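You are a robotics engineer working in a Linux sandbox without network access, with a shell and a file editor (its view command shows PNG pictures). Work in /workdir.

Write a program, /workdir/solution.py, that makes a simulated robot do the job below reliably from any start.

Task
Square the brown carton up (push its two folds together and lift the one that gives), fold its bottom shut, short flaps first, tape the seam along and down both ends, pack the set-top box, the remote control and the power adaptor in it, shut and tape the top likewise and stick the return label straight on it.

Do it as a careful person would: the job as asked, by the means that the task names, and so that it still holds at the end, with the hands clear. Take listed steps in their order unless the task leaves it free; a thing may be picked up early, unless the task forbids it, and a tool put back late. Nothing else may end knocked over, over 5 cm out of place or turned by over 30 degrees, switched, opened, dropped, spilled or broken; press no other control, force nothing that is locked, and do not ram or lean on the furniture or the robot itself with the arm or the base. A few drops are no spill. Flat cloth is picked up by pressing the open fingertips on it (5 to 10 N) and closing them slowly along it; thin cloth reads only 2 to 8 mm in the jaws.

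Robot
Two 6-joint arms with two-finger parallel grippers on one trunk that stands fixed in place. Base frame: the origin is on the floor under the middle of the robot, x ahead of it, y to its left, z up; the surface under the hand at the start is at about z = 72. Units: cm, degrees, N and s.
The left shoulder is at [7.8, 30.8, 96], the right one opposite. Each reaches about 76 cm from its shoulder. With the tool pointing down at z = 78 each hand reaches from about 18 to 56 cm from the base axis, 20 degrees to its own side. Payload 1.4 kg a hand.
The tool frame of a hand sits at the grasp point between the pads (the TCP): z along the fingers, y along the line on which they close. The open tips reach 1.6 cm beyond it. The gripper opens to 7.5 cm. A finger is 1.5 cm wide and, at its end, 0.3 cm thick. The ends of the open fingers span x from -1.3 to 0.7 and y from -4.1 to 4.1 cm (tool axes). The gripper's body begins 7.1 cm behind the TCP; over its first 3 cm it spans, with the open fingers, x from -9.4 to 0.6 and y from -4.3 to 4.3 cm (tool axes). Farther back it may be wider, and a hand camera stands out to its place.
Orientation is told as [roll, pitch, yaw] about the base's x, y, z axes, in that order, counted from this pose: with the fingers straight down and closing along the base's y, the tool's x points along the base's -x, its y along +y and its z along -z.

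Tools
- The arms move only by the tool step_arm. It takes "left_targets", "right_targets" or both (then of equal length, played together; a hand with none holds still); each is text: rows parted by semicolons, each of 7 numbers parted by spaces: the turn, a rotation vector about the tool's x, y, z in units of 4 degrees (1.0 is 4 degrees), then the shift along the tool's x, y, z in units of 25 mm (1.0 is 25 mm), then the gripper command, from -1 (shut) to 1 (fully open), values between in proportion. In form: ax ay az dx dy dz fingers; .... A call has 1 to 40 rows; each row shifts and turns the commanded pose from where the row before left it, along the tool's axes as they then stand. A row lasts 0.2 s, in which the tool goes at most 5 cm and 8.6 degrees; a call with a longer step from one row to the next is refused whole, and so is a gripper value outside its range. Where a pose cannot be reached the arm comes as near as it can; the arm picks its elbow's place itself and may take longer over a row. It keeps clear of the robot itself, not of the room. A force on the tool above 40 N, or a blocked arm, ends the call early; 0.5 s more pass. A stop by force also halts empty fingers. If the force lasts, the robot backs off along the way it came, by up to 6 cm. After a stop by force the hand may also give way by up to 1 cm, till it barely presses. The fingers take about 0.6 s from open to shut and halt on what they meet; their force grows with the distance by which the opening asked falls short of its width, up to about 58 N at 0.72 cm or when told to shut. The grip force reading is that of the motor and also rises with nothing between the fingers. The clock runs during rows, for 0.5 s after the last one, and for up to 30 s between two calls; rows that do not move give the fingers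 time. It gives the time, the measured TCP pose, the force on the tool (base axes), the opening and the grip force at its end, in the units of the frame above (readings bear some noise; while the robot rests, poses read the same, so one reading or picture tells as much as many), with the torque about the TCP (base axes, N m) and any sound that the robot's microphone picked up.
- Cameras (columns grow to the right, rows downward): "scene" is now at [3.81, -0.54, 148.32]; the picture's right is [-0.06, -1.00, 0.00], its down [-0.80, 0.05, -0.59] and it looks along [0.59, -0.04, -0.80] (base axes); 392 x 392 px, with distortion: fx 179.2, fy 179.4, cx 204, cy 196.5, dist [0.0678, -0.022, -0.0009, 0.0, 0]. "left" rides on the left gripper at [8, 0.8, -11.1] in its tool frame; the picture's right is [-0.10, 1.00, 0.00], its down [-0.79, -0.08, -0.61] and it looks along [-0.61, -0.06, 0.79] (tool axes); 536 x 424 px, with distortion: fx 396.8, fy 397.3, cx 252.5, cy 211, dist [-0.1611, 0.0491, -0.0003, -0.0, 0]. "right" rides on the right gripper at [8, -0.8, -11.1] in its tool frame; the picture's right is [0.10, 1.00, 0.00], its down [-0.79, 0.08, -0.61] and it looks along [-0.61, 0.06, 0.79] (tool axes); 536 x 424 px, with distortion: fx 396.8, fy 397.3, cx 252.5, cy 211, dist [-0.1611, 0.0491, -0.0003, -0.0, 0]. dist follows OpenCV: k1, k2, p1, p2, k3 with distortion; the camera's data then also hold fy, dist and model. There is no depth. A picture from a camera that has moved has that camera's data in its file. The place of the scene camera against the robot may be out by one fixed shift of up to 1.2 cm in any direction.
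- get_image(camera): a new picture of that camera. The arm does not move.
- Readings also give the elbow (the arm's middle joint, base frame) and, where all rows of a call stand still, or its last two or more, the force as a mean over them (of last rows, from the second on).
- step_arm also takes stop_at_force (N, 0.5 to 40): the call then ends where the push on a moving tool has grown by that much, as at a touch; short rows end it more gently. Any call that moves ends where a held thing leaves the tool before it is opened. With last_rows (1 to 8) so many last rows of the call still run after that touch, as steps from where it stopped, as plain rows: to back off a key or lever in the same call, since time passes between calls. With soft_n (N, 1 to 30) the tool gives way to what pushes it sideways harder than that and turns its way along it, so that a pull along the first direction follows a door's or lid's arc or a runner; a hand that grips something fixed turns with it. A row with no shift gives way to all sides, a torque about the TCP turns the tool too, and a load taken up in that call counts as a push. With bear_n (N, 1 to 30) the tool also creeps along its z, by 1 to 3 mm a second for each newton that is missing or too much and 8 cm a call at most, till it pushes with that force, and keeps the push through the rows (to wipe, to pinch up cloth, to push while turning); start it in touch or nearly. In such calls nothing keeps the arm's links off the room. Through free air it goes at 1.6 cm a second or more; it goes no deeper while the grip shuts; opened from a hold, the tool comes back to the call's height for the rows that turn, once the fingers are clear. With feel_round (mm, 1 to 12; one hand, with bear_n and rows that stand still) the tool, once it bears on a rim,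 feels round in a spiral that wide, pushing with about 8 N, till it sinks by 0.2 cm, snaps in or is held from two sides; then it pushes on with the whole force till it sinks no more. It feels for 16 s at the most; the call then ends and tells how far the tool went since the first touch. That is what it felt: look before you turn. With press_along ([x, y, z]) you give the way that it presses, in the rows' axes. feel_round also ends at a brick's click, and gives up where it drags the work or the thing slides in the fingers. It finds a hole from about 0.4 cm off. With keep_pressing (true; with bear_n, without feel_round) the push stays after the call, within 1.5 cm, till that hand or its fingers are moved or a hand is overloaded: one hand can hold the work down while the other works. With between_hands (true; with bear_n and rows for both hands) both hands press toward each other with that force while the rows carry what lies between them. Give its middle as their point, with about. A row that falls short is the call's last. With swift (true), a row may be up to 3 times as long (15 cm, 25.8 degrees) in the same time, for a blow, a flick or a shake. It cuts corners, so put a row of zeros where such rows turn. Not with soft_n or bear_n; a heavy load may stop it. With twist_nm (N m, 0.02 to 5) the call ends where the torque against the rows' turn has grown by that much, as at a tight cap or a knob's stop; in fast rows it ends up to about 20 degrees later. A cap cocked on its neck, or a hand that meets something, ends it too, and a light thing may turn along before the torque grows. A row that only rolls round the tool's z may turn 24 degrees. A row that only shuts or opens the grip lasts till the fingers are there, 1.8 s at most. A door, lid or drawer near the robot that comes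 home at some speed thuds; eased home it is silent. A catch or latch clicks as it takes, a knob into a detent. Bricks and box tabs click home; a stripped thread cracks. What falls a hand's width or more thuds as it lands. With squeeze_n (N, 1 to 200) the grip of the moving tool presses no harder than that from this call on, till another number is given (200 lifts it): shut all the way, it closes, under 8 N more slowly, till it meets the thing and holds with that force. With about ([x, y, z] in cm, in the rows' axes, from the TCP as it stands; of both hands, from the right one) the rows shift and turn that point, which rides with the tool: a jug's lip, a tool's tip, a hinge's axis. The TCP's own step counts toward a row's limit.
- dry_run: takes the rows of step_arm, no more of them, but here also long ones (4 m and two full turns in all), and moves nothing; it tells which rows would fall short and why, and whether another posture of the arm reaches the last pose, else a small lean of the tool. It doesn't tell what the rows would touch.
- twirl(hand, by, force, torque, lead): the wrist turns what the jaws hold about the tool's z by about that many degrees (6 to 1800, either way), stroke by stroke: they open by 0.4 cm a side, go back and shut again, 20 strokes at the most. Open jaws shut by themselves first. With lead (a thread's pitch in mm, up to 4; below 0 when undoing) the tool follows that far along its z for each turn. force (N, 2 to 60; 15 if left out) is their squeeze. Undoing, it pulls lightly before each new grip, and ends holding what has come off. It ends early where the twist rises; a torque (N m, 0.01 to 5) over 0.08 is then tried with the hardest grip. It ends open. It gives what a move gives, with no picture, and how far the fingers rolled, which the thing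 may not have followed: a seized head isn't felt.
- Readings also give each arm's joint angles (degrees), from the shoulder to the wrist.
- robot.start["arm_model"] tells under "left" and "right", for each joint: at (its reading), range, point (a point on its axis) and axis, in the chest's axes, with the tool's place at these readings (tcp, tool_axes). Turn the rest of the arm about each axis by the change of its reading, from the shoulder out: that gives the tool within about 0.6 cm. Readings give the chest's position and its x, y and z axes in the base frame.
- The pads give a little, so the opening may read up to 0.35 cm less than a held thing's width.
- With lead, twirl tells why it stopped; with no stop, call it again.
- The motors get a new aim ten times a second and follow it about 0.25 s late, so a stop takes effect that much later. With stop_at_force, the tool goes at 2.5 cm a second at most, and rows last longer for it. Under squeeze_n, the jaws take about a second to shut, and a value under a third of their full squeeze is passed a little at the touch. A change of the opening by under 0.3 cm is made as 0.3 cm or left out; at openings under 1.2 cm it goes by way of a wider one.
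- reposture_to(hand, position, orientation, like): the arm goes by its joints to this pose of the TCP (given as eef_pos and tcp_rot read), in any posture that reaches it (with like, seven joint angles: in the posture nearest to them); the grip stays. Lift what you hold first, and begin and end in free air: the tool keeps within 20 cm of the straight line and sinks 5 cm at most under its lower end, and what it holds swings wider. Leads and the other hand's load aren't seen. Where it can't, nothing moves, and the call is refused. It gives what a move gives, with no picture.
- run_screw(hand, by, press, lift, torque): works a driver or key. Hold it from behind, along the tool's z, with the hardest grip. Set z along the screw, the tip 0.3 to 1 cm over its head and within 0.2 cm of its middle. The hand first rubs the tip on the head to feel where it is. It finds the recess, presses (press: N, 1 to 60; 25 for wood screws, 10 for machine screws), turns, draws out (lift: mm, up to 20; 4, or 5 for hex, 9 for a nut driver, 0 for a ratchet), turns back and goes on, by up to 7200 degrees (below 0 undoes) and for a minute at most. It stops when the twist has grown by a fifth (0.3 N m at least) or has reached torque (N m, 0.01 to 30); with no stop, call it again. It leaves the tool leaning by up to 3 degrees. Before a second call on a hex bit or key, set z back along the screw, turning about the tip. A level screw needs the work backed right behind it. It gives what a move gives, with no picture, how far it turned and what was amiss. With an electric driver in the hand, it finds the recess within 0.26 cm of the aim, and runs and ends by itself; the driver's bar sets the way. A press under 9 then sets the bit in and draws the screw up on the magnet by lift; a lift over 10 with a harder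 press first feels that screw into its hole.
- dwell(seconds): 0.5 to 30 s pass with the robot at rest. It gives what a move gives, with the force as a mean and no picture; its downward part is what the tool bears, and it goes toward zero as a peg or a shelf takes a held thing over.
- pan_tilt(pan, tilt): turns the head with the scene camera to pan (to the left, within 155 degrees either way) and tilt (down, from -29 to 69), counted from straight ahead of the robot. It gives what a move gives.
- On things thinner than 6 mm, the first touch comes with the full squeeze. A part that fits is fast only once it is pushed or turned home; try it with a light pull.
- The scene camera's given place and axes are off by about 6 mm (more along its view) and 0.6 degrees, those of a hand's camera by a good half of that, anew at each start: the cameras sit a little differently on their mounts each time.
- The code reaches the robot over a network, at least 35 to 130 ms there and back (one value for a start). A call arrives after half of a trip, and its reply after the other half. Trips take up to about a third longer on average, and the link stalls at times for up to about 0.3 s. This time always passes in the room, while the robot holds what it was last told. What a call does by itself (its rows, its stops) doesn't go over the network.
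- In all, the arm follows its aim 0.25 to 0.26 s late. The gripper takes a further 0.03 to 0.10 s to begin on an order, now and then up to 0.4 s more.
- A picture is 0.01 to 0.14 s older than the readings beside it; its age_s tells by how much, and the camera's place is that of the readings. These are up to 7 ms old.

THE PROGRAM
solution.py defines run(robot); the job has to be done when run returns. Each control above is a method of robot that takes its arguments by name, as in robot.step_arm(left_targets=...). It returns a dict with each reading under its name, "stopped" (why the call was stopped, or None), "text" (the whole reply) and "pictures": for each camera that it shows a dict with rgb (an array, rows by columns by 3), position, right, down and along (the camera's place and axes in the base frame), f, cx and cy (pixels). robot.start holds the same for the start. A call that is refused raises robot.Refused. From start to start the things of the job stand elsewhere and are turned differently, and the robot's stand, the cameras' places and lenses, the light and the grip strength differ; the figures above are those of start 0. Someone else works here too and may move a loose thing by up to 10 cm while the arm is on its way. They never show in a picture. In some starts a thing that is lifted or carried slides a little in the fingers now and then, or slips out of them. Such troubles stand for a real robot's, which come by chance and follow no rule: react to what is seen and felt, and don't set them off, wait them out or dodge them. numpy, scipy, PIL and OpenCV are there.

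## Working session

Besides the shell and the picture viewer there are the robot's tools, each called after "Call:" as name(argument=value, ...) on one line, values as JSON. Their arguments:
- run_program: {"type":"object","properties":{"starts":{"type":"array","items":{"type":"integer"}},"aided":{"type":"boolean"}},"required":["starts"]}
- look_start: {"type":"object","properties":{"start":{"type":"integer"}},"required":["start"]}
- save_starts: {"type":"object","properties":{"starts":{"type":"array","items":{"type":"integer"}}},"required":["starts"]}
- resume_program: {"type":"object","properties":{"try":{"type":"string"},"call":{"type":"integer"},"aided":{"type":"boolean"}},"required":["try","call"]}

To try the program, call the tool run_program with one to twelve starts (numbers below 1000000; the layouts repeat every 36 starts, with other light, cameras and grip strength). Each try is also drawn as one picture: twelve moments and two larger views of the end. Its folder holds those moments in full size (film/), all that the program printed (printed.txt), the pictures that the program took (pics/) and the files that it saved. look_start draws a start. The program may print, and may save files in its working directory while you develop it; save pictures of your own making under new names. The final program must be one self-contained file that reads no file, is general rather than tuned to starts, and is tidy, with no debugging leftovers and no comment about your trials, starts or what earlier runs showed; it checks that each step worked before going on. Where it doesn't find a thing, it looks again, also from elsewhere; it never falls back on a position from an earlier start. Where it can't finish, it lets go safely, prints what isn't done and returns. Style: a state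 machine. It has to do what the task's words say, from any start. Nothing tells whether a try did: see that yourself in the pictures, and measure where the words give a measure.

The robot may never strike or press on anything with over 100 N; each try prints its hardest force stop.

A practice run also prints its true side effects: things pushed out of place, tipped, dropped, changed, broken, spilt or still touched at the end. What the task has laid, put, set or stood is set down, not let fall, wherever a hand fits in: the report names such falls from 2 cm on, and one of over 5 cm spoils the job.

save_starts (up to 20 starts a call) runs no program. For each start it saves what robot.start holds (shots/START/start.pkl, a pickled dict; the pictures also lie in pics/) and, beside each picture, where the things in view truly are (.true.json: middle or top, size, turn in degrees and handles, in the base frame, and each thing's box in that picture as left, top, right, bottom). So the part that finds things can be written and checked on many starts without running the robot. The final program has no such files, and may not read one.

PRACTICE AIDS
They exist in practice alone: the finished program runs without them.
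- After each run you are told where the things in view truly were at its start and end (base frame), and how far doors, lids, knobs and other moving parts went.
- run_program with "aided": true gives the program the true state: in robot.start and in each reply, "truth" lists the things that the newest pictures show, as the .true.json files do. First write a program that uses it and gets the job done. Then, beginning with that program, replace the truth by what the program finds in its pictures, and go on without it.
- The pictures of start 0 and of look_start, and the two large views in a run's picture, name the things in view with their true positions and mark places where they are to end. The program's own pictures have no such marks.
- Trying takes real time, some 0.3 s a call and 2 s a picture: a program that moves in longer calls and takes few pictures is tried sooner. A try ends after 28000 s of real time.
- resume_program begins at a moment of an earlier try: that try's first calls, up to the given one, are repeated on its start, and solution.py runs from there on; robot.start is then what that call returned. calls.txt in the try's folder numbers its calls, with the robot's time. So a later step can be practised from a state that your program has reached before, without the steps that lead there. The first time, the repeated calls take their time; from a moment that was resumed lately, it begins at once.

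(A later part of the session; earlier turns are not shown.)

Call:
resume_program(try="024_start14", call=57, aided=true)

```text
start 14: the program ran to its end; ended at 137 s after 19 calls; force stops 0; side effects: none; picture: runs/025_start14/film.png
truly, at the start (base frame, cm): brown carton middle [41.0, -13.4, 72.2], turned -88.0 degrees; set-top box middle [30.5, 11.8, 73.4], turned 117.0 degrees; brown carton inside top [36.8, -13.5, 79.8], turned -88.0 degrees; remote control middle [44.9, 20.1, 73.0], turned 17.0 degrees; power adaptor middle [47.5, 6.9, 73.5], turned 150.0 degrees; return label middle [62.3, 10.9, 79.5], turned -73.0 degrees; brown carton front bottom flap middle [32.3, -13.7, 72.2], turned to 0.0 degrees (shut 90.0, open 0.0); brown carton left bottom flap middle [32.6, -10.2, 72.8], turned to 0.0 degrees (shut 90.0, open 0.0); brown carton left wall middle [40.8, -9.9, 72.8], turned to 2.0 degrees (shut 90.0, open 0.0); brown carton back bottom flap middle [32.9, -28.7, 73.1], turned to 0.0 degrees (shut 90.0, open 0.0); brown carton back wall middle [41.6, -28.4, 73.1], turned to 178.0 degrees (shut 90.0, open 0.0); brown carton front top flap middle [49.6, -13.0, 72.2], turned to 0.0 degrees (shut 90.0, open 0.0); brown carton left top flap middle [49.1, -9.5, 72.8], turned to 0.0 degrees (shut 90.0, open 0.0); brown carton back top flap middle [50.2, -28.0, 73.1], turned to 0.0 degrees (shut 90.0, open 0.0); blue tape gun middle [51.7, -46.1, 74.9], turned -2.0 degrees; label feeder middle [65.4, 11.8, 75.7], turned -73.0 degrees
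truly, at the end (base frame, cm): brown carton middle [50.8, -7.3, 84.4], turned -98.0 degrees; set-top box middle [30.5, 11.8, 73.4], turned 117.0 degrees; brown carton inside top [58.4, -8.3, 88.6], turned -98.0 degrees; remote control middle [44.9, 20.1, 73.0], turned 17.0 degrees; power adaptor middle [47.5, 7.0, 73.5], turned 150.0 degrees; return label middle [62.3, 10.9, 79.5], turned -73.0 degrees; brown carton front bottom flap middle [50.9, -7.3, 93.0], turned to 1.2 degrees (shut 90.0, open 0.0); brown carton right bottom flap middle [57.6, -15.9, 89.1], turned to 86.0 degrees (shut 90.0, open 0.0); brown carton right wall middle [56.9, -19.7, 84.4], turned to 87.5 degrees (shut 90.0, open 0.0); brown carton left bottom flap middle [59.2, -1.3, 89.1], turned to 86.4 degrees (shut 90.0, open 0.0); brown carton back bottom flap middle [66.0, -9.9, 93.0], turned to -0.5 degrees (shut 90.0, open 0.0); brown carton front top flap middle [50.7, -7.3, 75.8], turned to -2.0 degrees (shut 90.0, open 0.0); brown carton left wall middle [59.9, 2.5, 84.4], turned to 87.5 degrees (shut 90.0, open 0.0); brown carton back wall middle [65.9, -9.9, 84.4], turned to 92.5 degrees (shut 90.0, open 0.0); brown carton right top flap middle [56.9, -19.7, 76.2], turned to 0.0 degrees (shut 90.0, open 0.0); brown carton left top flap middle [59.9, 2.4, 76.2], turned to 1.1 degrees (shut 90.0, open 0.0)
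truly, parts that move: brown carton front bottom flap turns from 90 (shut) to 0 (open) degrees: 0 at the start, -0.1 to 7.9 on the way, 1.2 at the end; brown carton left bottom flap turns from 90 (shut) to 0 (open) degrees: 0 at the start, 0 to 145 on the way, 86.4 at the end; brown carton left wall turns from 90 (shut) to 0 (open) degrees: 2 at the start, 2 to 88.9 on the way, 87.5 at the end; brown carton back bottom flap turns from 90 (shut) to 0 (open) degrees: 0 at the start, -0.5 to 0 on the way, -0.5 at the end; brown carton back wall turns from 90 (shut) to 0 (open) degrees: 178 at the start, 91.1 to 178 on the way, 92.5 at the end; brown carton front top flap turns from 90 (shut) to 0 (open) degrees: 0 at the start, -12.9 to 1.7 on the way, -2 at the end; brown carton left top flap turns from 90 (shut) to 0 (open) degrees: 0 at the start, 0 to 1.2 on the way, 1.1 at the end; brown carton back top flap turns from 90 (shut) to 0 (open) degrees: 0 at the start, 0 to 9.5 on the way, 9.5 at the end
   0 r5.9 a-16 F2.2 m57 r3.5 a3 F1.0 m-6 c[46.5 -9.4 84.6] yaw-76 ut0 tip92 kb=-0 kt=-0 fb=-0 ft=1 lb=87 lw=88 rb=86 rt=0 
   5 r6.4 a3 F4.4 m59 r3.6 a4 F1.4 m-3 c[47.6 -9.2 85.2] yaw-76 ut0 tip97 kb=-0 kt=0 fb=-0 ft=1 lb=87 lw=88 rb=86 rt=0 
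   12 r6.7 a19 F2.9 m62 r5.6 a22 F-8.1 m1 c[48.9 -8.8 85.8] yaw-76 ut0 tip102 kb=-0 fb=-0 ft=1 lb=87 lt=1 lw=88 rb=86 rt=0 
   25 r6.3 a35 F3.1 m60 r7.2 a50 F8.7 m9 c[50.1 -8.4 86.1] yaw-77 ut0 tip106 kb=-0 fb=-0 ft=1 lb=87 lt=1 lw=88 rb=86 rt=0 
   45 r5.5 a60 F1.2 m44 r7.8 a69 F4.2 m23 c[52.8 -8.2 85.2] yaw-90 ut0 tip97 kb=-0 fb=0 ft=1 lb=87 lt=1 lw=88 rb=86 rt=0 
   70 r5.6 a83 F1.6 m26 r7.9 a89 F2.3 m31 c[56.4 -9.1 84.4] yaw-96 ut0 tip90 kb=-0 fb=2 ft=-0 lb=86 lt=1 lw=89 rb=86 rt=0 
   90 r5.7 a89 F5.3 m22 r7.3 a90 F8.0 m37 c[57.0 -9.1 84.4] yaw-96 ut0 tip90 kb=-0 fb=7 ft=-5 lb=86 lt=1 lw=89 rb=86 rt=0 
   100 r5.7 a96 F7.7 m24 r6.6 a91 F11.7 m39 c[57.7 -9.2 84.3] yaw-96 ut0 tip90 kb=-0 fb=8 ft=-10 lb=86 lt=1 lw=89 rb=86 rt=0 
   115 r6.3 a161 F-0.1 m29 r5.1 a92 F14.5 m41 c[59.1 -8.8 84.3] yaw-96 ut0 tip89 kb=-0 kt=10 fb=1 ft=-13 lb=86 lt=1 lw=87 rb=86 rt=0 
    c[58.4 -8.6 84.4] yaw-97 ut0 tip90 kb=-0 fb=1 ft=-2 lb=86 lt=1 lw=88 rb=86 rt=0 
MARK long 76
```

```bash
cd /workdir; ls; ls runs ex src; cat mk.sh; cat src/core.py src/cam.py src/arms.py
```

```text
clr.py
crop.py
ex
g1.py
id.py
kin0.py
last.sh
lay.py
mk.sh
mont.py
off.py
pics
r1.py
r2.py
runs
shots
solution.py
src
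start0
summ.py
t_ik.py
tipcrop.py
v
ex:
e1.py
e2.py
e3.py
e4.py
e5.py
e6.py
e7.py
e8.py
lib.py

runs:
002_start1
004_start4
005_start4
006_start4
007_start24
008_start24
009_start32
010_start32
011_start32
012_start32
013_start32
014_start0
015_start4
016_start12
016_start17
017_start14
018_start14
019_start14
020_start14
021_start14
022_start14
023_start14
024_start14
025_start14

src:
arms.py
cam.py
core.py
dev.py
#!/bin/bash
# mk.sh ex/file.py [run:mark]
cat src/core.py src/cam.py src/arms.py src/dev.py ex/lib.py $1 > solution.py
if [ -n "$2" ]; then f=$(ls runs/${2%%:*}_*/mark_${2##*:}.pkl); echo "RESUME = '$(base64 -w0 $f)'" >> solution.py; python -c "import pickle;print('$f', 'call', pickle.load(open('$f','rb'))['calls'])"; fi
import math
import numpy as np
import cv2
from scipy.spatial.transform import Rotation as Rot

X, Y, Z = np.eye(3)
DOWN = np.diag([-1.0, 1.0, -1.0])
SIDE = {"left": 1.0, "right": -1.0}
LIMITS = np.array([[-148, 173], [-88, 118], [2, 175], [-88, 88], [2, 178], [-118, 118]], float)


def vec(*a):
    return np.array(a, float)


def unit(v):
    v = np.asarray(v, float)
    return v / (np.linalg.norm(v) + 1e-12)


def norm(v):
    return float(np.linalg.norm(v))


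def turn(axis, deg):
    return Rot.from_rotvec(unit(axis) * math.radians(deg)).as_matrix()


def rotvec(R):
    return np.degrees(Rot.from_matrix(R).as_rotvec())


def from_rotvec(v):
    return Rot.from_rotvec(np.radians(v)).as_matrix()


def from_rpy(rpy):
    return Rot.from_euler("xyz", rpy, degrees=True).as_matrix() @ DOWN


def to_rpy(R):
    return Rot.from_matrix(R @ DOWN).as_euler("xyz", degrees=True)


def axes(z, x):
    """Tool frame with the fingers along z and the camera side towards x."""
    z = unit(z)
    x = unit(np.asarray(x, float) - np.dot(x, z) * z)
    return np.column_stack([x, np.cross(z, x), z])


def wrap(a, period=360.0):
    return (a + period / 2) % period - period / 2


MIRROR = np.diag([1.0, -1.0, 1.0])
TOOL_ZERO = np.array([[1.0, 0, 0], [0, 0, 1], [0, -1, 0]])
FOREARM = math.hypot(6.0, 24.5)
FOREARM_BEND = math.degrees(math.atan2(6.0, 24.5))


def solve_arm(hand, p, R):
    """Joint angles of a pose and their least margin to a limit in degrees (below 0: out of reach)."""
    if hand == "left":
        p, R = MIRROR @ p, MIRROR @ R @ MIRROR
    w = p - 16.63 * R[:, 2] - 4.4 * R[:, 0] - vec(6, -30, 96)
    q1 = math.atan2(w[1], w[0])
    c, s = math.cos(q1), math.sin(q1)
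    M = np.array([[c, s, 0], [-s, c, 0], [0, 0, 1]]) @ R @ TOOL_ZERO.T
    q6 = math.acos(max(-1.0, min(1.0, M[1, 1])))
    pitch = math.atan2(M[0, 1], M[2, 1])
    q7 = math.atan2(M[1, 0], -M[1, 2])
    r = math.hypot(w[0], w[1]) - 2.0 - 7.4 * math.sin(pitch)
    h = w[2] - 7.4 * math.cos(pitch)
    d = math.hypot(r, h)
    cosine = (d * d - 26.4 ** 2 - FOREARM ** 2) / (2 * 26.4 * FOREARM)
    bend = math.acos(max(-1.0, min(1.0, cosine)))
    q2 = math.atan2(r, h) - math.atan2(FOREARM * math.sin(bend), 26.4 + FOREARM * math.cos(bend))
    q4 = math.degrees(bend) + FOREARM_BEND
    q2 = math.degrees(q2)
    q = vec(math.degrees(q1), q2, q4, wrap(math.degrees(pitch) - q2 - q4), math.degrees(q6), math.degrees(q7))
    margin = min(np.min(q - LIMITS[:, 0]), np.min(LIMITS[:, 1] - q), 6.0 * (26.4 + FOREARM - d))
    return q, float(margin)


def arm_pose(hand, q):
    """Pose of the TCP at these joint angles."""
    q1, q2, q4, q5, q6, q7 = q
    pitch = q2 + q4 + q5
    w = (2.0 * X + turn(Y, q2) @ vec(0, 0, 26.4) + turn(Y, q2 + q4) @ vec(-6, 0, 24.5)
         + turn(Y, pitch) @ vec(0, 0, 7.4))
    R = turn(Z, q1) @ turn(Y, pitch) @ turn(X, q6) @ turn(Y, q7) @ TOOL_ZERO
    p = vec(6, -30, 96) + turn(Z, q1) @ w + 16.63 * R[:, 2] + 4.4 * R[:, 0]
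    return (MIRROR @ p, MIRROR @ R @ MIRROR) if hand == "left" else (p, R)


def jacobian(hand, q):
    """Shift (cm) and turn (degrees) of the TCP for each degree of each joint."""
    p, R = arm_pose(hand, q)
    moved = [arm_pose(hand, q + 0.01 * e) for e in np.eye(6)]
    return np.array([np.r_[p2 - p, rotvec(R2 @ R.T)] for p2, R2 in moved]).T / 0.01


class View:
    """A picture with its camera."""

    def __init__(self, pic):
        self.rgb = np.asarray(pic["rgb"])
        self.at = np.asarray(pic["position"], float)
        u, _, vt = np.linalg.svd(np.column_stack([pic["right"], pic["down"], pic["along"]]))
        self.R = u @ vt
        self.K = np.array([[pic["f"], 0, pic["cx"]], [0, pic.get("fy", pic["f"]), pic["cy"]], [0, 0, 1.0]])
        self.dist = np.asarray(pic.get("dist", np.zeros(5)), float)

    def project(self, pts):
        c = (np.asarray(pts, float) - self.at) @ self.R
        depth = np.maximum(c[..., 2], 1e-3)
        x, y = np.clip(c[..., 0] / depth, -1.6, 1.6), np.clip(c[..., 1] / depth, -1.6, 1.6)
        k1, k2, p1, p2 = self.dist[:4]
        r2 = x * x + y * y
        g = 1 + k1 * r2 + k2 * r2 * r2
        u = x * g + 2 * p1 * x * y + p2 * (r2 + 2 * x * x)
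        v = y * g + p1 * (r2 + 2 * y * y) + 2 * p2 * x * y
        return np.stack([self.K[0, 0] * u + self.K[0, 2], self.K[1, 1] * v + self.K[1, 2]], -1)

    def rays(self, px):
        n = cv2.undistortPoints(np.asarray(px, float).reshape(-1, 1, 2), self.K, self.dist).reshape(-1, 2)
        d = np.c_[n, np.ones(len(n))] @ self.R.T
        return d / np.linalg.norm(d, axis=1, keepdims=True)

    def on_level(self, px, z):
        d = self.rays(px)
        return self.at + d * ((z - self.at[2]) / d[:, 2:3])

    def plane(self, origin, u, v, size, step, image=None):
        """The picture laid onto a plane: pixel (row, col) lies at origin + step * (col * u + row * v)."""
        rows, cols = np.mgrid[0:int(size[1] / step), 0:int(size[0] / step)]
        px = self.project(origin + step * (cols[..., None] * u + rows[..., None] * v)).astype(np.float32)
        return cv2.remap(self.rgb if image is None else image, px[..., 0], px[..., 1], cv2.INTER_LINEAR)


TIP = vec(-0.3, 0, 1.6)
STIFFNESS = vec(78, 78, 78, 10, 10, 10)
FRICTION_LAG = vec(0.25, 0.7, 0.5, 0.45, 0.45, 0.4)
SAFE_LOW, SAFE_HIGH = LIMITS[:, 0] + vec(1, 1, 16, 0.7, 3, 1), LIMITS[:, 1] - vec(1, 1, 1, 0.7, 3, 1)


class Trouble(Exception):
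    """A step did not come out as it should."""


class Aim:
    """A pose for the TCP, the opening of the jaws (cm) and the push (N) to give at a point of the tool."""

    def __init__(self, p, R, gap=None, push=(0, 0, 0), at=TIP):
        self.p, self.R, self.gap = np.asarray(p, float), R, gap
        self.push, self.at = np.asarray(push, float), np.asarray(at, float)

    @property
    def tip(self):
        return self.p + self.R @ TIP

    def but(self, shift=(0, 0, 0), gap=None, push=None):
        return Aim(self.p + shift, self.R, self.gap if gap is None else gap,
                   self.push if push is None else push, self.at)

    def towards(self, other, s):
        R = self.R @ from_rotvec(s * rotvec(self.R.T @ other.R))
        p = (1 - s) * (self.p + self.R @ other.at) + s * (other.p + other.R @ other.at) - R @ other.at
        return Aim(p, R, other.gap, (1 - s) * self.push + s * other.push, other.at)


def tip_at(point, R, gap=None, push=(0, 0, 0)):
    return Aim(np.asarray(point, float) - R @ TIP, R, gap, push)


def margin(hand, aim):
    return solve_arm(hand, aim.p, aim.R)[1]


class Arms:
    """Moves the two soft arms: leads the joints' friction and bends the command to give a wanted push."""

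    def __init__(self, robot):
        self.robot, self.reply = robot, robot.start
        self.sent, self.aim, self.lead, self.trim, self.last_q, self.gap = {}, {}, {}, {}, {}, {}
        for hand in SIDE:
            self.gap[hand] = min(7.5, self.opening(hand))
            self.trim[hand] = np.zeros(6)
            self.resync(hand)

    def now(self, hand):
        return Aim(self.reply[hand + "_eef_pos"], from_rpy(self.reply[hand + "_tcp_rot"]))

    def opening(self, hand):
        return float(self.reply[hand + "_opening"])

    def force(self, hand):
        return vec(*self.reply[hand + "_force"])

    def resync(self, hand):
        here = self.now(hand)
        self.sent[hand], self.aim[hand] = (here.p, here.R), here
        self.last_q[hand] = solve_arm(hand, here.p, here.R)[0]
        self.lead[hand] = np.zeros(6)

    def command(self, hand, aim):
        q = np.clip(solve_arm(hand, aim.p, aim.R)[0], SAFE_LOW, SAFE_HIGH)
        self.lead[hand] = np.clip(self.lead[hand] + 2.0 * (q - self.last_q[hand]), -FRICTION_LAG, FRICTION_LAG)
        self.last_q[hand] = q
        bend = 0.0
        if aim.push.any():
            wrench = np.r_[aim.push * 0.01 * 180 / math.pi, np.cross(aim.R @ aim.at * 0.01, aim.push)]
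            bend = np.degrees(jacobian(hand, q).T @ wrench / STIFFNESS)
        return arm_pose(hand, np.clip(q + self.lead[hand] + self.trim[hand] + bend, SAFE_LOW, SAFE_HIGH))

    def play(self, steps, **options):
        """Runs equally long lists of aims; False if the robot stopped early."""
        rows = {hand: [] for hand in steps}
        for aims in zip(*steps.values()):
            goal = {hand: self.command(hand, aim) for hand, aim in zip(steps, aims)}
            parts = max(math.ceil(max(norm(p - self.sent[hand][0]) / 4.8,
                                      norm(rotvec(self.sent[hand][1].T @ R)) / 8.3, 0.1))
                        for hand, (p, R) in goal.items())
            for hand, aim in zip(steps, aims):
                (p0, R0), (p, R) = self.sent[hand], goal[hand]
                if aim.gap is not None:
                    self.gap[hand] = aim.gap
                spin = rotvec(R0.T @ R) / parts
                for k in range(parts):
                    shift = (R0 @ from_rotvec(spin * k)).T @ (p - p0) / parts
                    rows[hand].append(" ".join("%.5f" % v for v in (*spin / 4, *shift / 2.5, self.gap[hand] / 3.75 - 1)))
                self.sent[hand], self.aim[hand] = (p, R), aim
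        for first in range(0, len(next(iter(rows.values()))), 40):
            targets = {hand + "_targets": "; ".join(r[first:first + 40]) for hand, r in rows.items()}
            self.reply = self.robot.step_arm(**targets, **options)
            if self.reply["stopped"] or "out of reach" in self.reply["text"]:
                for hand in steps:
                    self.resync(hand)
                return False
        return True

    def move(self, left=None, right=None, speed=3.0, spin=7.0, hold=0, **options):
        """Straight moves through one or more aims for each hand; speed and spin are for one row."""
        ways = {h: w if isinstance(w, list) else [w] for h, w in (("left", left), ("right", right)) if w is not None}
        steps = {hand: [] for hand in ways}
        before = {hand: self.aim[hand] for hand in ways}
        for aims in zip(*ways.values()):
            count = max(math.ceil(max(norm(aim.p - before[hand].p) / speed,
                                      norm(rotvec(before[hand].R.T @ aim.R)) / spin,
                                      norm(aim.push - before[hand].push) / 3.0, 0.1))
                        for hand, aim in zip(ways, aims))
            for hand, aim in zip(ways, aims):
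                steps[hand] += [before[hand].towards(aim, k / count) for k in range(1, count + 1)]
                before[hand] = aim
        return self.play({hand: s + s[-1:] * hold for hand, s in steps.items()}, **options)

    def swing(self, left=None, right=None, speed=4.0):
        """A move by the joints, through free air."""
        ends = {h: (solve_arm(h, self.aim[h].p, self.aim[h].R)[0], solve_arm(h, a.p, a.R)[0], a)
                for h, a in (("left", left), ("right", right)) if a is not None}
        count = 1
        for hand, (q0, q1, _) in ends.items():
            poses = [arm_pose(hand, q0 + (q1 - q0) * k / 10) for k in range(11)]
            for (p0, R0), (p1, R1) in zip(poses, poses[1:]):
                count = max(count, math.ceil(10 * max(norm(p1 - p0), norm(rotvec(R0.T @ R1)) / 1.9) / speed))
        return self.play({hand: [Aim(*arm_pose(hand, q0 + (q1 - q0) * k / count), aim.gap, aim.push * k / count, aim.at)
                                 for k in range(1, count + 1)] for hand, (q0, q1, aim) in ends.items()})

    def settle(self, *hands, tolerance=0.2, tries=3):
        """Corrects what is left between the aims and the measured poses, in free air."""
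        for _ in range(tries):
            off = [h for h in hands if norm(self.now(h).tip - self.aim[h].tip) > tolerance]
            if not off:
                return
            for hand in off:
                here = self.now(hand)
                error = np.clip(self.last_q[hand] - solve_arm(hand, here.p, here.R)[0], -3, 3)
                wanted = np.where(np.abs(error) > 0.12, np.sign(error) * FRICTION_LAG, self.lead[hand])
                turned = np.abs(wanted - self.lead[hand]) > FRICTION_LAG
                self.trim[hand] = np.clip(self.trim[hand] + np.where(turned, 0.6, 0.9) * error, -4, 4)
                self.lead[hand] = np.where(turned, 0.6 * wanted, self.lead[hand])
            self.play({hand: [self.aim[hand]] for hand in off})

    def grip(self, hand, gap, **options):
        return self.play({hand: [self.aim[hand].but(gap=gap)] * 4}, **options)

    def view(self, camera):
        return View(self.robot.get_image(camera=camera)["pictures"][camera])
```

```bash
cd /workdir; cat src/dev.py ex/lib.py ex/e7.py ex/e8.py
```

```text
import pickle
np.set_printoptions(precision=2, suppress=True, linewidth=200)
CAM_AT = {"left": vec(8, 0.8, -11.1), "right": vec(8, -0.8, -11.1)}
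CAM_AX = {"left": np.array([[-0.0977, 0.9952, 0.0], [-0.7887, -0.0774, -0.61], [-0.607, -0.0596, 0.7925]]).T,
          "right": np.array([[0.0977, 0.9952, 0.0], [-0.7887, 0.0774, -0.61], [-0.607, 0.0596, 0.7925]]).T}
def f1(v): return ' '.join('%.1f' % x for x in np.ravel(v))
import base64
class Count:
    def __init__(s, robot, n=0): s._r, s.n, s.start = robot, n, robot.start
    def __getattr__(s, k):
        f = getattr(s._r, k)
        def g(*a, **kw):
            s.n += 1
            return f(*a, **kw)
        return g
class Plain(pickle.Pickler):
    def reducer_override(s, o):
        if type(o).__module__ == Aim.__module__ and not isinstance(o, type) and hasattr(o, '__dict__') and not callable(o): return dict, ({'__cls': type(o).__name__, '__d': o.__dict__},)
        return NotImplemented
def revive(o):
    if isinstance(o, dict):
        if '__cls' in o:
            x = object.__new__(globals()[o['__cls']]); x.__dict__.update(revive(o['__d'])); return x
        return {k: revive(v) for k, v in o.items()}
    if isinstance(o, (list, tuple)): return type(o)(revive(v) for v in o)
    return o
RESUME = None
class Dev(Arms):
    log = []
    def __init__(s, robot):
        Arms.__init__(s, Count(robot)); s.mem = {}; s.stage = None
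        if RESUME:
            st = revive(pickle.loads(base64.b64decode(RESUME))); s.robot.n = st.pop('calls'); s.__dict__.update(st)
    def mark(s, name):
        st = {k: v for k, v in s.__dict__.items() if k not in ('robot',)}; st['calls'] = s.robot.n; st['stage'] = name
        st['reply'] = {k: v for k, v in s.reply.items() if k != 'pictures'}
        with open('mark_%s.pkl' % name, 'wb') as f: Plain(f).dump(st)
        print('MARK', name, s.robot.n)
    def play(s, steps, **o):
        ok = Arms.play(s, steps, **o)
        if not ok: print('STOP', s.reply['stopped'], [l for l in s.reply['text'].split('\n') if 'out of reach' in l])
        if 'sound' in s.reply['text'] or 'hear' in s.reply['text']: print([l for l in s.reply['text'].split('\n') if 'sound' in l or 'hear' in l])
        for h in steps:
            n = s.now(h); s.log.append((h, solve_arm(h, *s.sent[h])[0], solve_arm(h, n.p, n.R)[0], s.reply[h + '_force'], s.reply[h + '_ft_torque']))
        return ok
    def save(s): pickle.dump(s.log, open('log.pkl', 'wb'))
    def show(s, *hs):
        for h in hs or SIDE:
            n, a = s.now(h), s.aim[h]
            print('t%.0f %s tip[%s] e[%s] r[%s] F[%s] o%.2f m%.0f' % (s.reply['t'], h[0].upper(), f1(n.tip), f1(n.tip - a.tip), f1(rotvec(n.R @ a.R.T)), f1(s.force(h)), s.opening(h), margin(h, a)))
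    def look(s, h, at, target, cost=0.3, gap=None):
        at = np.asarray(at, float); al = unit(np.asarray(target, float) - at); best = None
        for roll in range(-90, 91, 10):
            rt = unit(np.cross(Z, al)) if abs(al[2]) < 0.999 else Y
            C = turn(al, roll) @ np.column_stack([rt, np.cross(al, rt), al])
            R = C @ CAM_AX[h].T; p = at - R @ CAM_AT[h]
            m = min(solve_arm(h, p, R)[1], 15) - abs(roll) * cost
            if best is None or m > best[0]: best = (m, p, R)
        if solve_arm(h, best[1], best[2])[1] < 1: print('look unreachable', at)
        return Aim(best[1], best[2], gap)
    def T(s, cam=None):
        r = s.robot.get_image(camera=cam) if cam else s.reply
        return {t['name']: t for t in r.get('truth', [])}
    def carton(s, cam=None):
        T = s.T(cam); o = '   C '
        if 'brown carton' in T: t = T['brown carton']; o += 'c%s y%s t%s ' % (t['centre'], t['yaw'], t['tilt'])
        elif 'brown carton inside' in T: o += 'in%s ' % T['brown carton inside']['top']
        for n, t in sorted(T.items()):
            if 'now' in t: o += ''.join(w[0] if w != 'back' else 'k' for w in n.split()[2:4]) + '=%.0f ' % t['now']
        print(o); return T
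def frame(T):
    """true centre and axes (u along, v toward the top flaps, w toward the back wall)"""
    g = lambda n: T.get('brown carton ' + n if n else 'brown carton')
    u = next(vec(*g(n)['axis']) * s for n, s in (('back bottom flap', 1), ('front bottom flap', -1), ('back top flap', -1), ('front top flap', 1)) if g(n))
    v = next(-vec(*g(n)['axis']) for n in ('left wall', 'back wall', 'right wall') if g(n))
    u = unit(u); v = unit(v - (v @ u) * u); w = np.cross(u, v)
    cs = [vec(*g(n)['centre']) + o for n, o in (('left wall', 10.85 * u), ('right wall', -10.85 * u)) if g(n)] or [vec(*g(n)['centre']) + o for n, o in (('back wall', -7.6 * w), ('', 7.6 * w)) if g(n)]
    return np.mean(cs, 0), u, v, w
def state(d, cam=None, tag=''):
    T = d.T(cam); o = ''
    for n, t in sorted(T.items()):
        if 'now' in t and 'carton' in n and 'back wall' not in n and 'right wall' not in n: o += ''.join(w[0] if w != 'back' else 'k' for w in n.split()[2:4]) + '=%.0f ' % t['now']
    try: c, u, v, w = frame(T); o = 'c[%s] yaw%.0f ut%.0f tip%.0f ' % (f1(c), math.degrees(math.atan2(u[1], u[0])), math.degrees(math.asin(u[2])), math.degrees(math.atan2(-v[2], w[2]))) + o
    except Exception: pass
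    print('  ', tag, o); return T
def lw(d):
    T = d.T(); t = T['brown carton left wall']['now'] if 'brown carton left wall' in T else 180 - T['brown carton back wall']['now']
    return t, T['brown carton']['tilt'] if 'brown carton' in T else -1
def square(d):
    T = d.T('scene'); c = vec(*T['brown carton left wall']['centre']); yaw = T['brown carton inside']['yaw']; u = turn(Z, yaw) @ X
    c = c + 3.5 * u; c[2] = 72.0
    R = lambda t: turn(Z, yaw + 90) @ turn(X, t) @ DOWN
    up = [tip_at(c - 12.6 * u + 4 * Z, R(-30), 0), tip_at(c + 28.5 * u + 4 * Z, R(-20), 0)]
    d.move([up[0].but(3 * Z), up[0]], [up[1].but(3 * Z), up[1]])
    d.move(up[0].but(-4 * Z, push=-2 * Z), up[1].but(-4 * Z, push=-1 * Z), speed=1)
    zl = d.now('left').tip[2] - 72; zr = d.now('right').tip[2] - 72
    f = lambda h: f1(np.r_[(d.now(h).tip - c) @ u, d.now(h).tip[2], to_rpy(d.now(h).R)[0], d.force(h) @ u, d.force(h)[2]])
    def aims(F, th, s=0, tl=30, lift=0, tr=-20, dn=0):
        a = math.radians(th); C = vec(11 + 15 * math.cos(a), 15 * math.sin(a)); dd = unit(C + vec(11, 0))
        return (tip_at(c + (s - 11.3) * u + (zl + lift) * Z, R(-tl), push=F * dd[0] * u + (F * dd[1] if lift else -3) * Z),
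                tip_at(c + (s + C[0] + 0.5) * u + (zr + C[1] - 0.5 + lift) * Z, R(tr), push=-F * (dd[0] * u + dd[1] * Z) - dn * Z))
    def go(*a, **k):
        d.move(*aims(*a, **k), speed=1.0, hold=1)
        if a[1] > 10: print(a, 'L', f('left'), '| R', f('right'), lw(d))
    go(3, 2)
    for F in (14, 18, 20, 22):
        go(F, 8)
        if lw(d)[0] > 3 or d.reply['stopped']: break
    for a in ((14, 20), (12, 35, 0, 30, 0.8), (9, 50, 3, 30, 0.8), (7, 70, 7, 35, 0.8), (6, 90, 11, 45, 0.8), (6, 100, 12, 50, 0.6), (6, 112, 12, 52, 0.3)): go(*a)
    r = aims(0, 114, 12, dn=7)[1]
    d.move(right=r, speed=1); print(f('right'), lw(d))
    d.move([d.aim['left'].but(-2 * u + 0.7 * Z, push=(0, 0, 0)), d.aim['left'].but(-9 * u + 3 * Z, push=(0, 0, 0))], speed=1.5); print(f('right'), lw(d))
    for th, tr in ((122, -15), (130, -10), (137, -8)):
        d.move(right=aims(0, th, 12, tr=tr, dn=6)[1], speed=1); print(th, f('right'), lw(d))
    d.robot.dwell(seconds=15); print(f('right'), lw(d))
    d.move(right=[aims(0, th, 12, tr=-8)[1].but(o * unit(u + Z)) for th, o in ((130, 0), (118, 0.3), (105, 1), (92, 2), (80, 3))], speed=1.5)
    state(d, 'scene')
def tipup(d, near, height, far, tall, to):
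    """clamp at (near of centre, height); pivot 'far' beyond the centre"""
    T = d.T('scene'); c, u, v, w = frame(T); u = unit(u * (1, 1, 0)); v = np.cross(Z, u); B = np.column_stack([v, -u, Z])
    def hands(mid, p, half, F=0, dn=0):
        return [tip_at(mid - s * half * u, B @ turn(Y, -p) @ turn(X, -s * 40) @ DOWN, 0, push=s * F * u - dn * Z) for s in (1, -1)]
    g = vec(c[0], c[1], 72 + height) - near * v; piv = vec(c[0], c[1], 72) + far * v
    d.swing(*hands(g + 8 * Z, 40, 16)); d.move(*hands(g, 40, 13))
    d.move(*hands(g, 40, 11.2, 5), speed=0.7, hold=2); state(d)
    for a in (15, 30, 45, 60, 70, 80, 90):
        p = piv + turn(u, -a) @ (g - piv) + to * min(1, a / 60) - 0.4 * (a > 50) * Z
        d.move(*hands(p, 40 - 40 * a / 90, 11.2, 5), speed=1.5); state(d, tag=a)
    d.move(*hands(p, 0, 11.2, 0), speed=1)
    d.move(*hands(p, 0, 14, 0), speed=1); d.show(); state(d, 'scene')
def standing(d):
    T = d.T('scene'); c, u, v, w = frame(T); u = unit(u * (1, 1, 0)); u = u if u[1] < 0 else -u; f = np.cross(Z, u)
    return c, u, f, np.column_stack([f, -u, Z])
def shortflaps(d, hold=20):
    c, u, f, B = standing(d); top = c + 4.8 * Z
    def hands(a, r=5.3, off=0.5, F=0):
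        a = math.radians(a); o = []
        for s in (1, -1):
            out = -s * u; e = math.cos(a) * Z - math.sin(a) * out; n = math.cos(a) * out + math.sin(a) * Z
            o.append(tip_at(top + 11.0 * out - 1.0 * f + r * e + off * n, B @ turn(Y, -12) @ turn(X, -s * 22) @ DOWN, 0, push=-F * n))
        return o
    def tell(a):
        o = ''
        for h, s in (('left', 1), ('right', -1)):
            t = d.now(h).tip - top; x = 11 + s * (t @ u); b = math.atan2(x, t[2]); n = -math.cos(b) * s * u + math.sin(b) * Z
            o += ' r%.1f a%.0f F%.1f' % (math.hypot(x, t[2]), math.degrees(b), d.force(h) @ n)
        state(d, tag=str(a) + o)
    d.move(*hands(0, off=3))
    for a, F in ((0, 0), (5, 2), (12, 4), (25, 5), (45, 5), (70, 5), (90, 5), (110, 5), (125, 5), (135, 5)):
        d.move(*hands(a, F=F), speed=1); tell(a)
    d.robot.dwell(seconds=hold); d.view('left'); d.view('right')
    d.move(*[[h.but(0 * Z), h.but(4 * Z), h.but(10 * Z)] for h in hands(130)], speed=1); state(d, 'scene')
def longflaps(d, hold=20):
    c, u, f, B = standing(d); top = c + 4.8 * Z
    def hands(a, r=6.0, off=0.5, F=0):
        o = []; k = min(1, a / 80); a = math.radians(a)
        for s, R in ((1, B @ turn(Y, -55 + 30 * k) @ turn(X, -20) @ DOWN), (-1, B @ turn(Y, -15) @ turn(X, 20) @ DOWN)):
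            out = -s * f; e = math.cos(a) * Z - math.sin(a) * out; n = math.cos(a) * out + math.sin(a) * Z
            o.append(tip_at(top + 7.6 * out - s * 3.5 * u + r * e + (off + 0.7 * (1 - k)) * n, R, 0, push=-F * n))
        return o
    def tell(a):
        o = ''
        for h, s in (('left', 1), ('right', -1)):
            t = d.now(h).tip - top; x = 7.6 + s * (t @ f); b = math.atan2(x, t[2]); n = -math.cos(b) * s * f + math.sin(b) * Z
            o += ' r%.1f a%.0f F%.1f m%.0f' % (math.hypot(x, t[2]), math.degrees(b), d.force(h) @ n, margin(h, d.aim[h]))
        state(d, tag=str(a) + o)
    h = hands(0, off=2)
    d.move([h[0].but(-8 * u + 4 * Z), h[0].but(-8 * u), h[0]], [h[1].but(10 * u + 4 * Z), h[1].but(10 * u), h[1]])
    for a, F in ((0, 0), (5, 3), (12, 5), (25, 6), (45, 6), (70, 6), (90, 6), (100, 7), (115, 7)):
        d.move(*hands(a, F=F), speed=1); tell(a)
    d.robot.dwell(seconds=hold); d.view('left'); d.view('right'); d.view('scene')
    d.move(*[[h.but(0 * Z), h.but(4 * Z), h.but(10 * Z)] for h in hands(90)], speed=1); state(d, 'scene')
def run(robot):
    d = Dev(robot)
    d.swing(Aim((30, 35, 97), DOWN), Aim((30, -35, 97), DOWN))
    square(d); d.move(d.aim['left'].but(12 * Z)); d.mark('square')
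    tipup(d, 3.3, 8, 12.4, 0, vec(-18, 7, 0)); d.mark('stood')
def run(robot):
    d = Dev(robot)
    longflaps(d); d.view('left'); d.view('right'); d.mark('long')
```

View /workdir/start0/pics/000_scene.png

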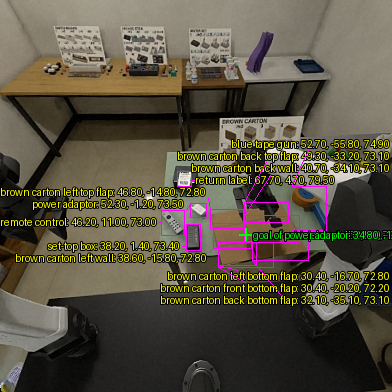

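```bash
cd /workdir; ls shots/14 shots/14/pics; python -c "
import json
for t in json.load(open('shots/14/pics/000_scene.true.json')) : print(t)
" 2>&1 | head -60; ls runs/025_start14 runs/025_start14/pics; cat runs/025_start14/printed.txt | tail -30; cat mont.py crop.py off.py; nproc
```

```text
shots/14:
pics
start.pkl

shots/14/pics:
000_left.json
000_left.png
000_left.true.json
000_right.json
000_right.png
000_right.true.json
000_scene.json
000_scene.png
000_scene.true.json
time_s
things
runs/025_start14:
calls.txt
film
film.png
mark_long.pkl
pics
printed.txt
solution.py

runs/025_start14/pics:
072_right.json
072_right.png
073_scene.json
073_scene.png
088_left.json
088_left.png
089_right.json
089_right.png
090_scene.json
090_scene.png
092_scene.json
092_scene.png
093_left.json
093_left.png
094_right.json
094_right.png
   0 r5.9 a-16 F2.2 m57 r3.5 a3 F1.0 m-6 c[46.5 -9.4 84.6] yaw-76 ut0 tip92 kb=-0 kt=-0 fb=-0 ft=1 lb=87 lw=88 rb=86 rt=0 
   5 r6.4 a3 F4.4 m59 r3.6 a4 F1.4 m-3 c[47.6 -9.2 85.2] yaw-76 ut0 tip97 kb=-0 kt=0 fb=-0 ft=1 lb=87 lw=88 rb=86 rt=0 
   12 r6.7 a19 F2.9 m62 r5.6 a22 F-8.1 m1 c[48.9 -8.8 85.8] yaw-76 ut0 tip102 kb=-0 fb=-0 ft=1 lb=87 lt=1 lw=88 rb=86 rt=0 
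   25 r6.3 a35 F3.1 m60 r7.2 a50 F8.7 m9 c[50.1 -8.4 86.1] yaw-77 ut0 tip106 kb=-0 fb=-0 ft=1 lb=87 lt=1 lw=88 rb=86 rt=0 
   45 r5.5 a60 F1.2 m44 r7.8 a69 F4.2 m23 c[52.8 -8.2 85.2] yaw-90 ut0 tip97 kb=-0 fb=0 ft=1 lb=87 lt=1 lw=88 rb=86 rt=0 
   70 r5.6 a83 F1.6 m26 r7.9 a89 F2.3 m31 c[56.4 -9.1 84.4] yaw-96 ut0 tip90 kb=-0 fb=2 ft=-0 lb=86 lt=1 lw=89 rb=86 rt=0 
   90 r5.7 a89 F5.3 m22 r7.3 a90 F8.0 m37 c[57.0 -9.1 84.4] yaw-96 ut0 tip90 kb=-0 fb=7 ft=-5 lb=86 lt=1 lw=89 rb=86 rt=0 
   100 r5.7 a96 F7.7 m24 r6.6 a91 F11.7 m39 c[57.7 -9.2 84.3] yaw-96 ut0 tip90 kb=-0 fb=8 ft=-10 lb=86 lt=1 lw=89 rb=86 rt=0 
   115 r6.3 a161 F-0.1 m29 r5.1 a92 F14.5 m41 c[59.1 -8.8 84.3] yaw-96 ut0 tip89 kb=-0 kt=10 fb=1 ft=-13 lb=86 lt=1 lw=87 rb=86 rt=0 
    c[58.4 -8.6 84.4] yaw-97 ut0 tip90 kb=-0 fb=1 ft=-2 lb=86 lt=1 lw=88 rb=86 rt=0 
MARK long 76
import sys,cv2,numpy as np
# usage: mont.py out cols scale files... ; hand pictures are turned by 180
out,cols,sc=sys.argv[1],int(sys.argv[2]),float(sys.argv[3]);ims=[]
for f in sys.argv[4:]:
    im=cv2.imread(f)
    if ('left' in f.split('/')[-1] or 'right' in f.split('/')[-1]): im=im[::-1,::-1].copy()
    im=cv2.resize(im,None,fx=sc,fy=sc,interpolation=cv2.INTER_CUBIC if sc>1 else cv2.INTER_AREA)
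    cv2.putText(im,f.split('/')[-1][:-4],(4,14),0,0.5,(0,255,255),1);ims.append(im)
H=max(i.shape[0] for i in ims);W=max(i.shape[1] for i in ims)
ims=[cv2.copyMakeBorder(i,0,H-i.shape[0],0,W-i.shape[1],0) for i in ims]
while len(ims)%cols: ims.append(ims[0]*0)
cv2.imwrite(out,np.vstack([np.hstack(ims[i:i+cols]) for i in range(0,len(ims),cols)]))
import sys,cv2,numpy as np,glob,os,json
from off import *
# crop.py cols size x y z half files...: scene crops round a point, hand pictures whole
cols,S=int(sys.argv[1]),int(sys.argv[2]);c=vec(*map(float,sys.argv[3:6]));half=int(sys.argv[6]);ims=[]
for f in sys.argv[7:]:
    im=cv2.imread(f);b=os.path.basename(f)
    if 'scene' in b:
        u,v=loadview(f).project(c).astype(int);im=cv2.copyMakeBorder(im,half,half,half,half,0)[v:v+2*half,u:u+2*half];im=cv2.resize(im,(S,S),interpolation=cv2.INTER_CUBIC)
    else:
        im=cv2.resize(im[::-1,::-1],(S,int(S*424/536)),interpolation=cv2.INTER_AREA);im=cv2.copyMakeBorder(im,0,S-im.shape[0],0,0,0)
    im=(255*(im/255.)**0.8).astype(np.uint8);cv2.putText(im,b[:-4],(4,14),0,0.5,(0,255,255),1);ims.append(im)
while len(ims)%cols: ims.append(ims[0]*0)
cv2.imwrite('v/a.png',np.vstack([np.hstack(ims[i:i+cols]) for i in range(0,len(ims),cols)]))
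import pickle,json,glob,sys,os
exec(open('/workdir/src/core.py').read()+open('/workdir/src/cam.py').read()+open('/workdir/src/arms.py').read()+open('/workdir/src/dev.py').read())
def truth(s):
    T={}
    for c in('scene','left','right'):
        for t in json.load(open(f'/workdir/shots/{s}/pics/000_{c}.true.json'))['things']: T[t['name']]=t
    return T
def loadview(f):
    p=json.load(open(f[:-4]+'.json'));p['rgb']=cv2.imread(f)[...,::-1].copy();return View(p)
2
```

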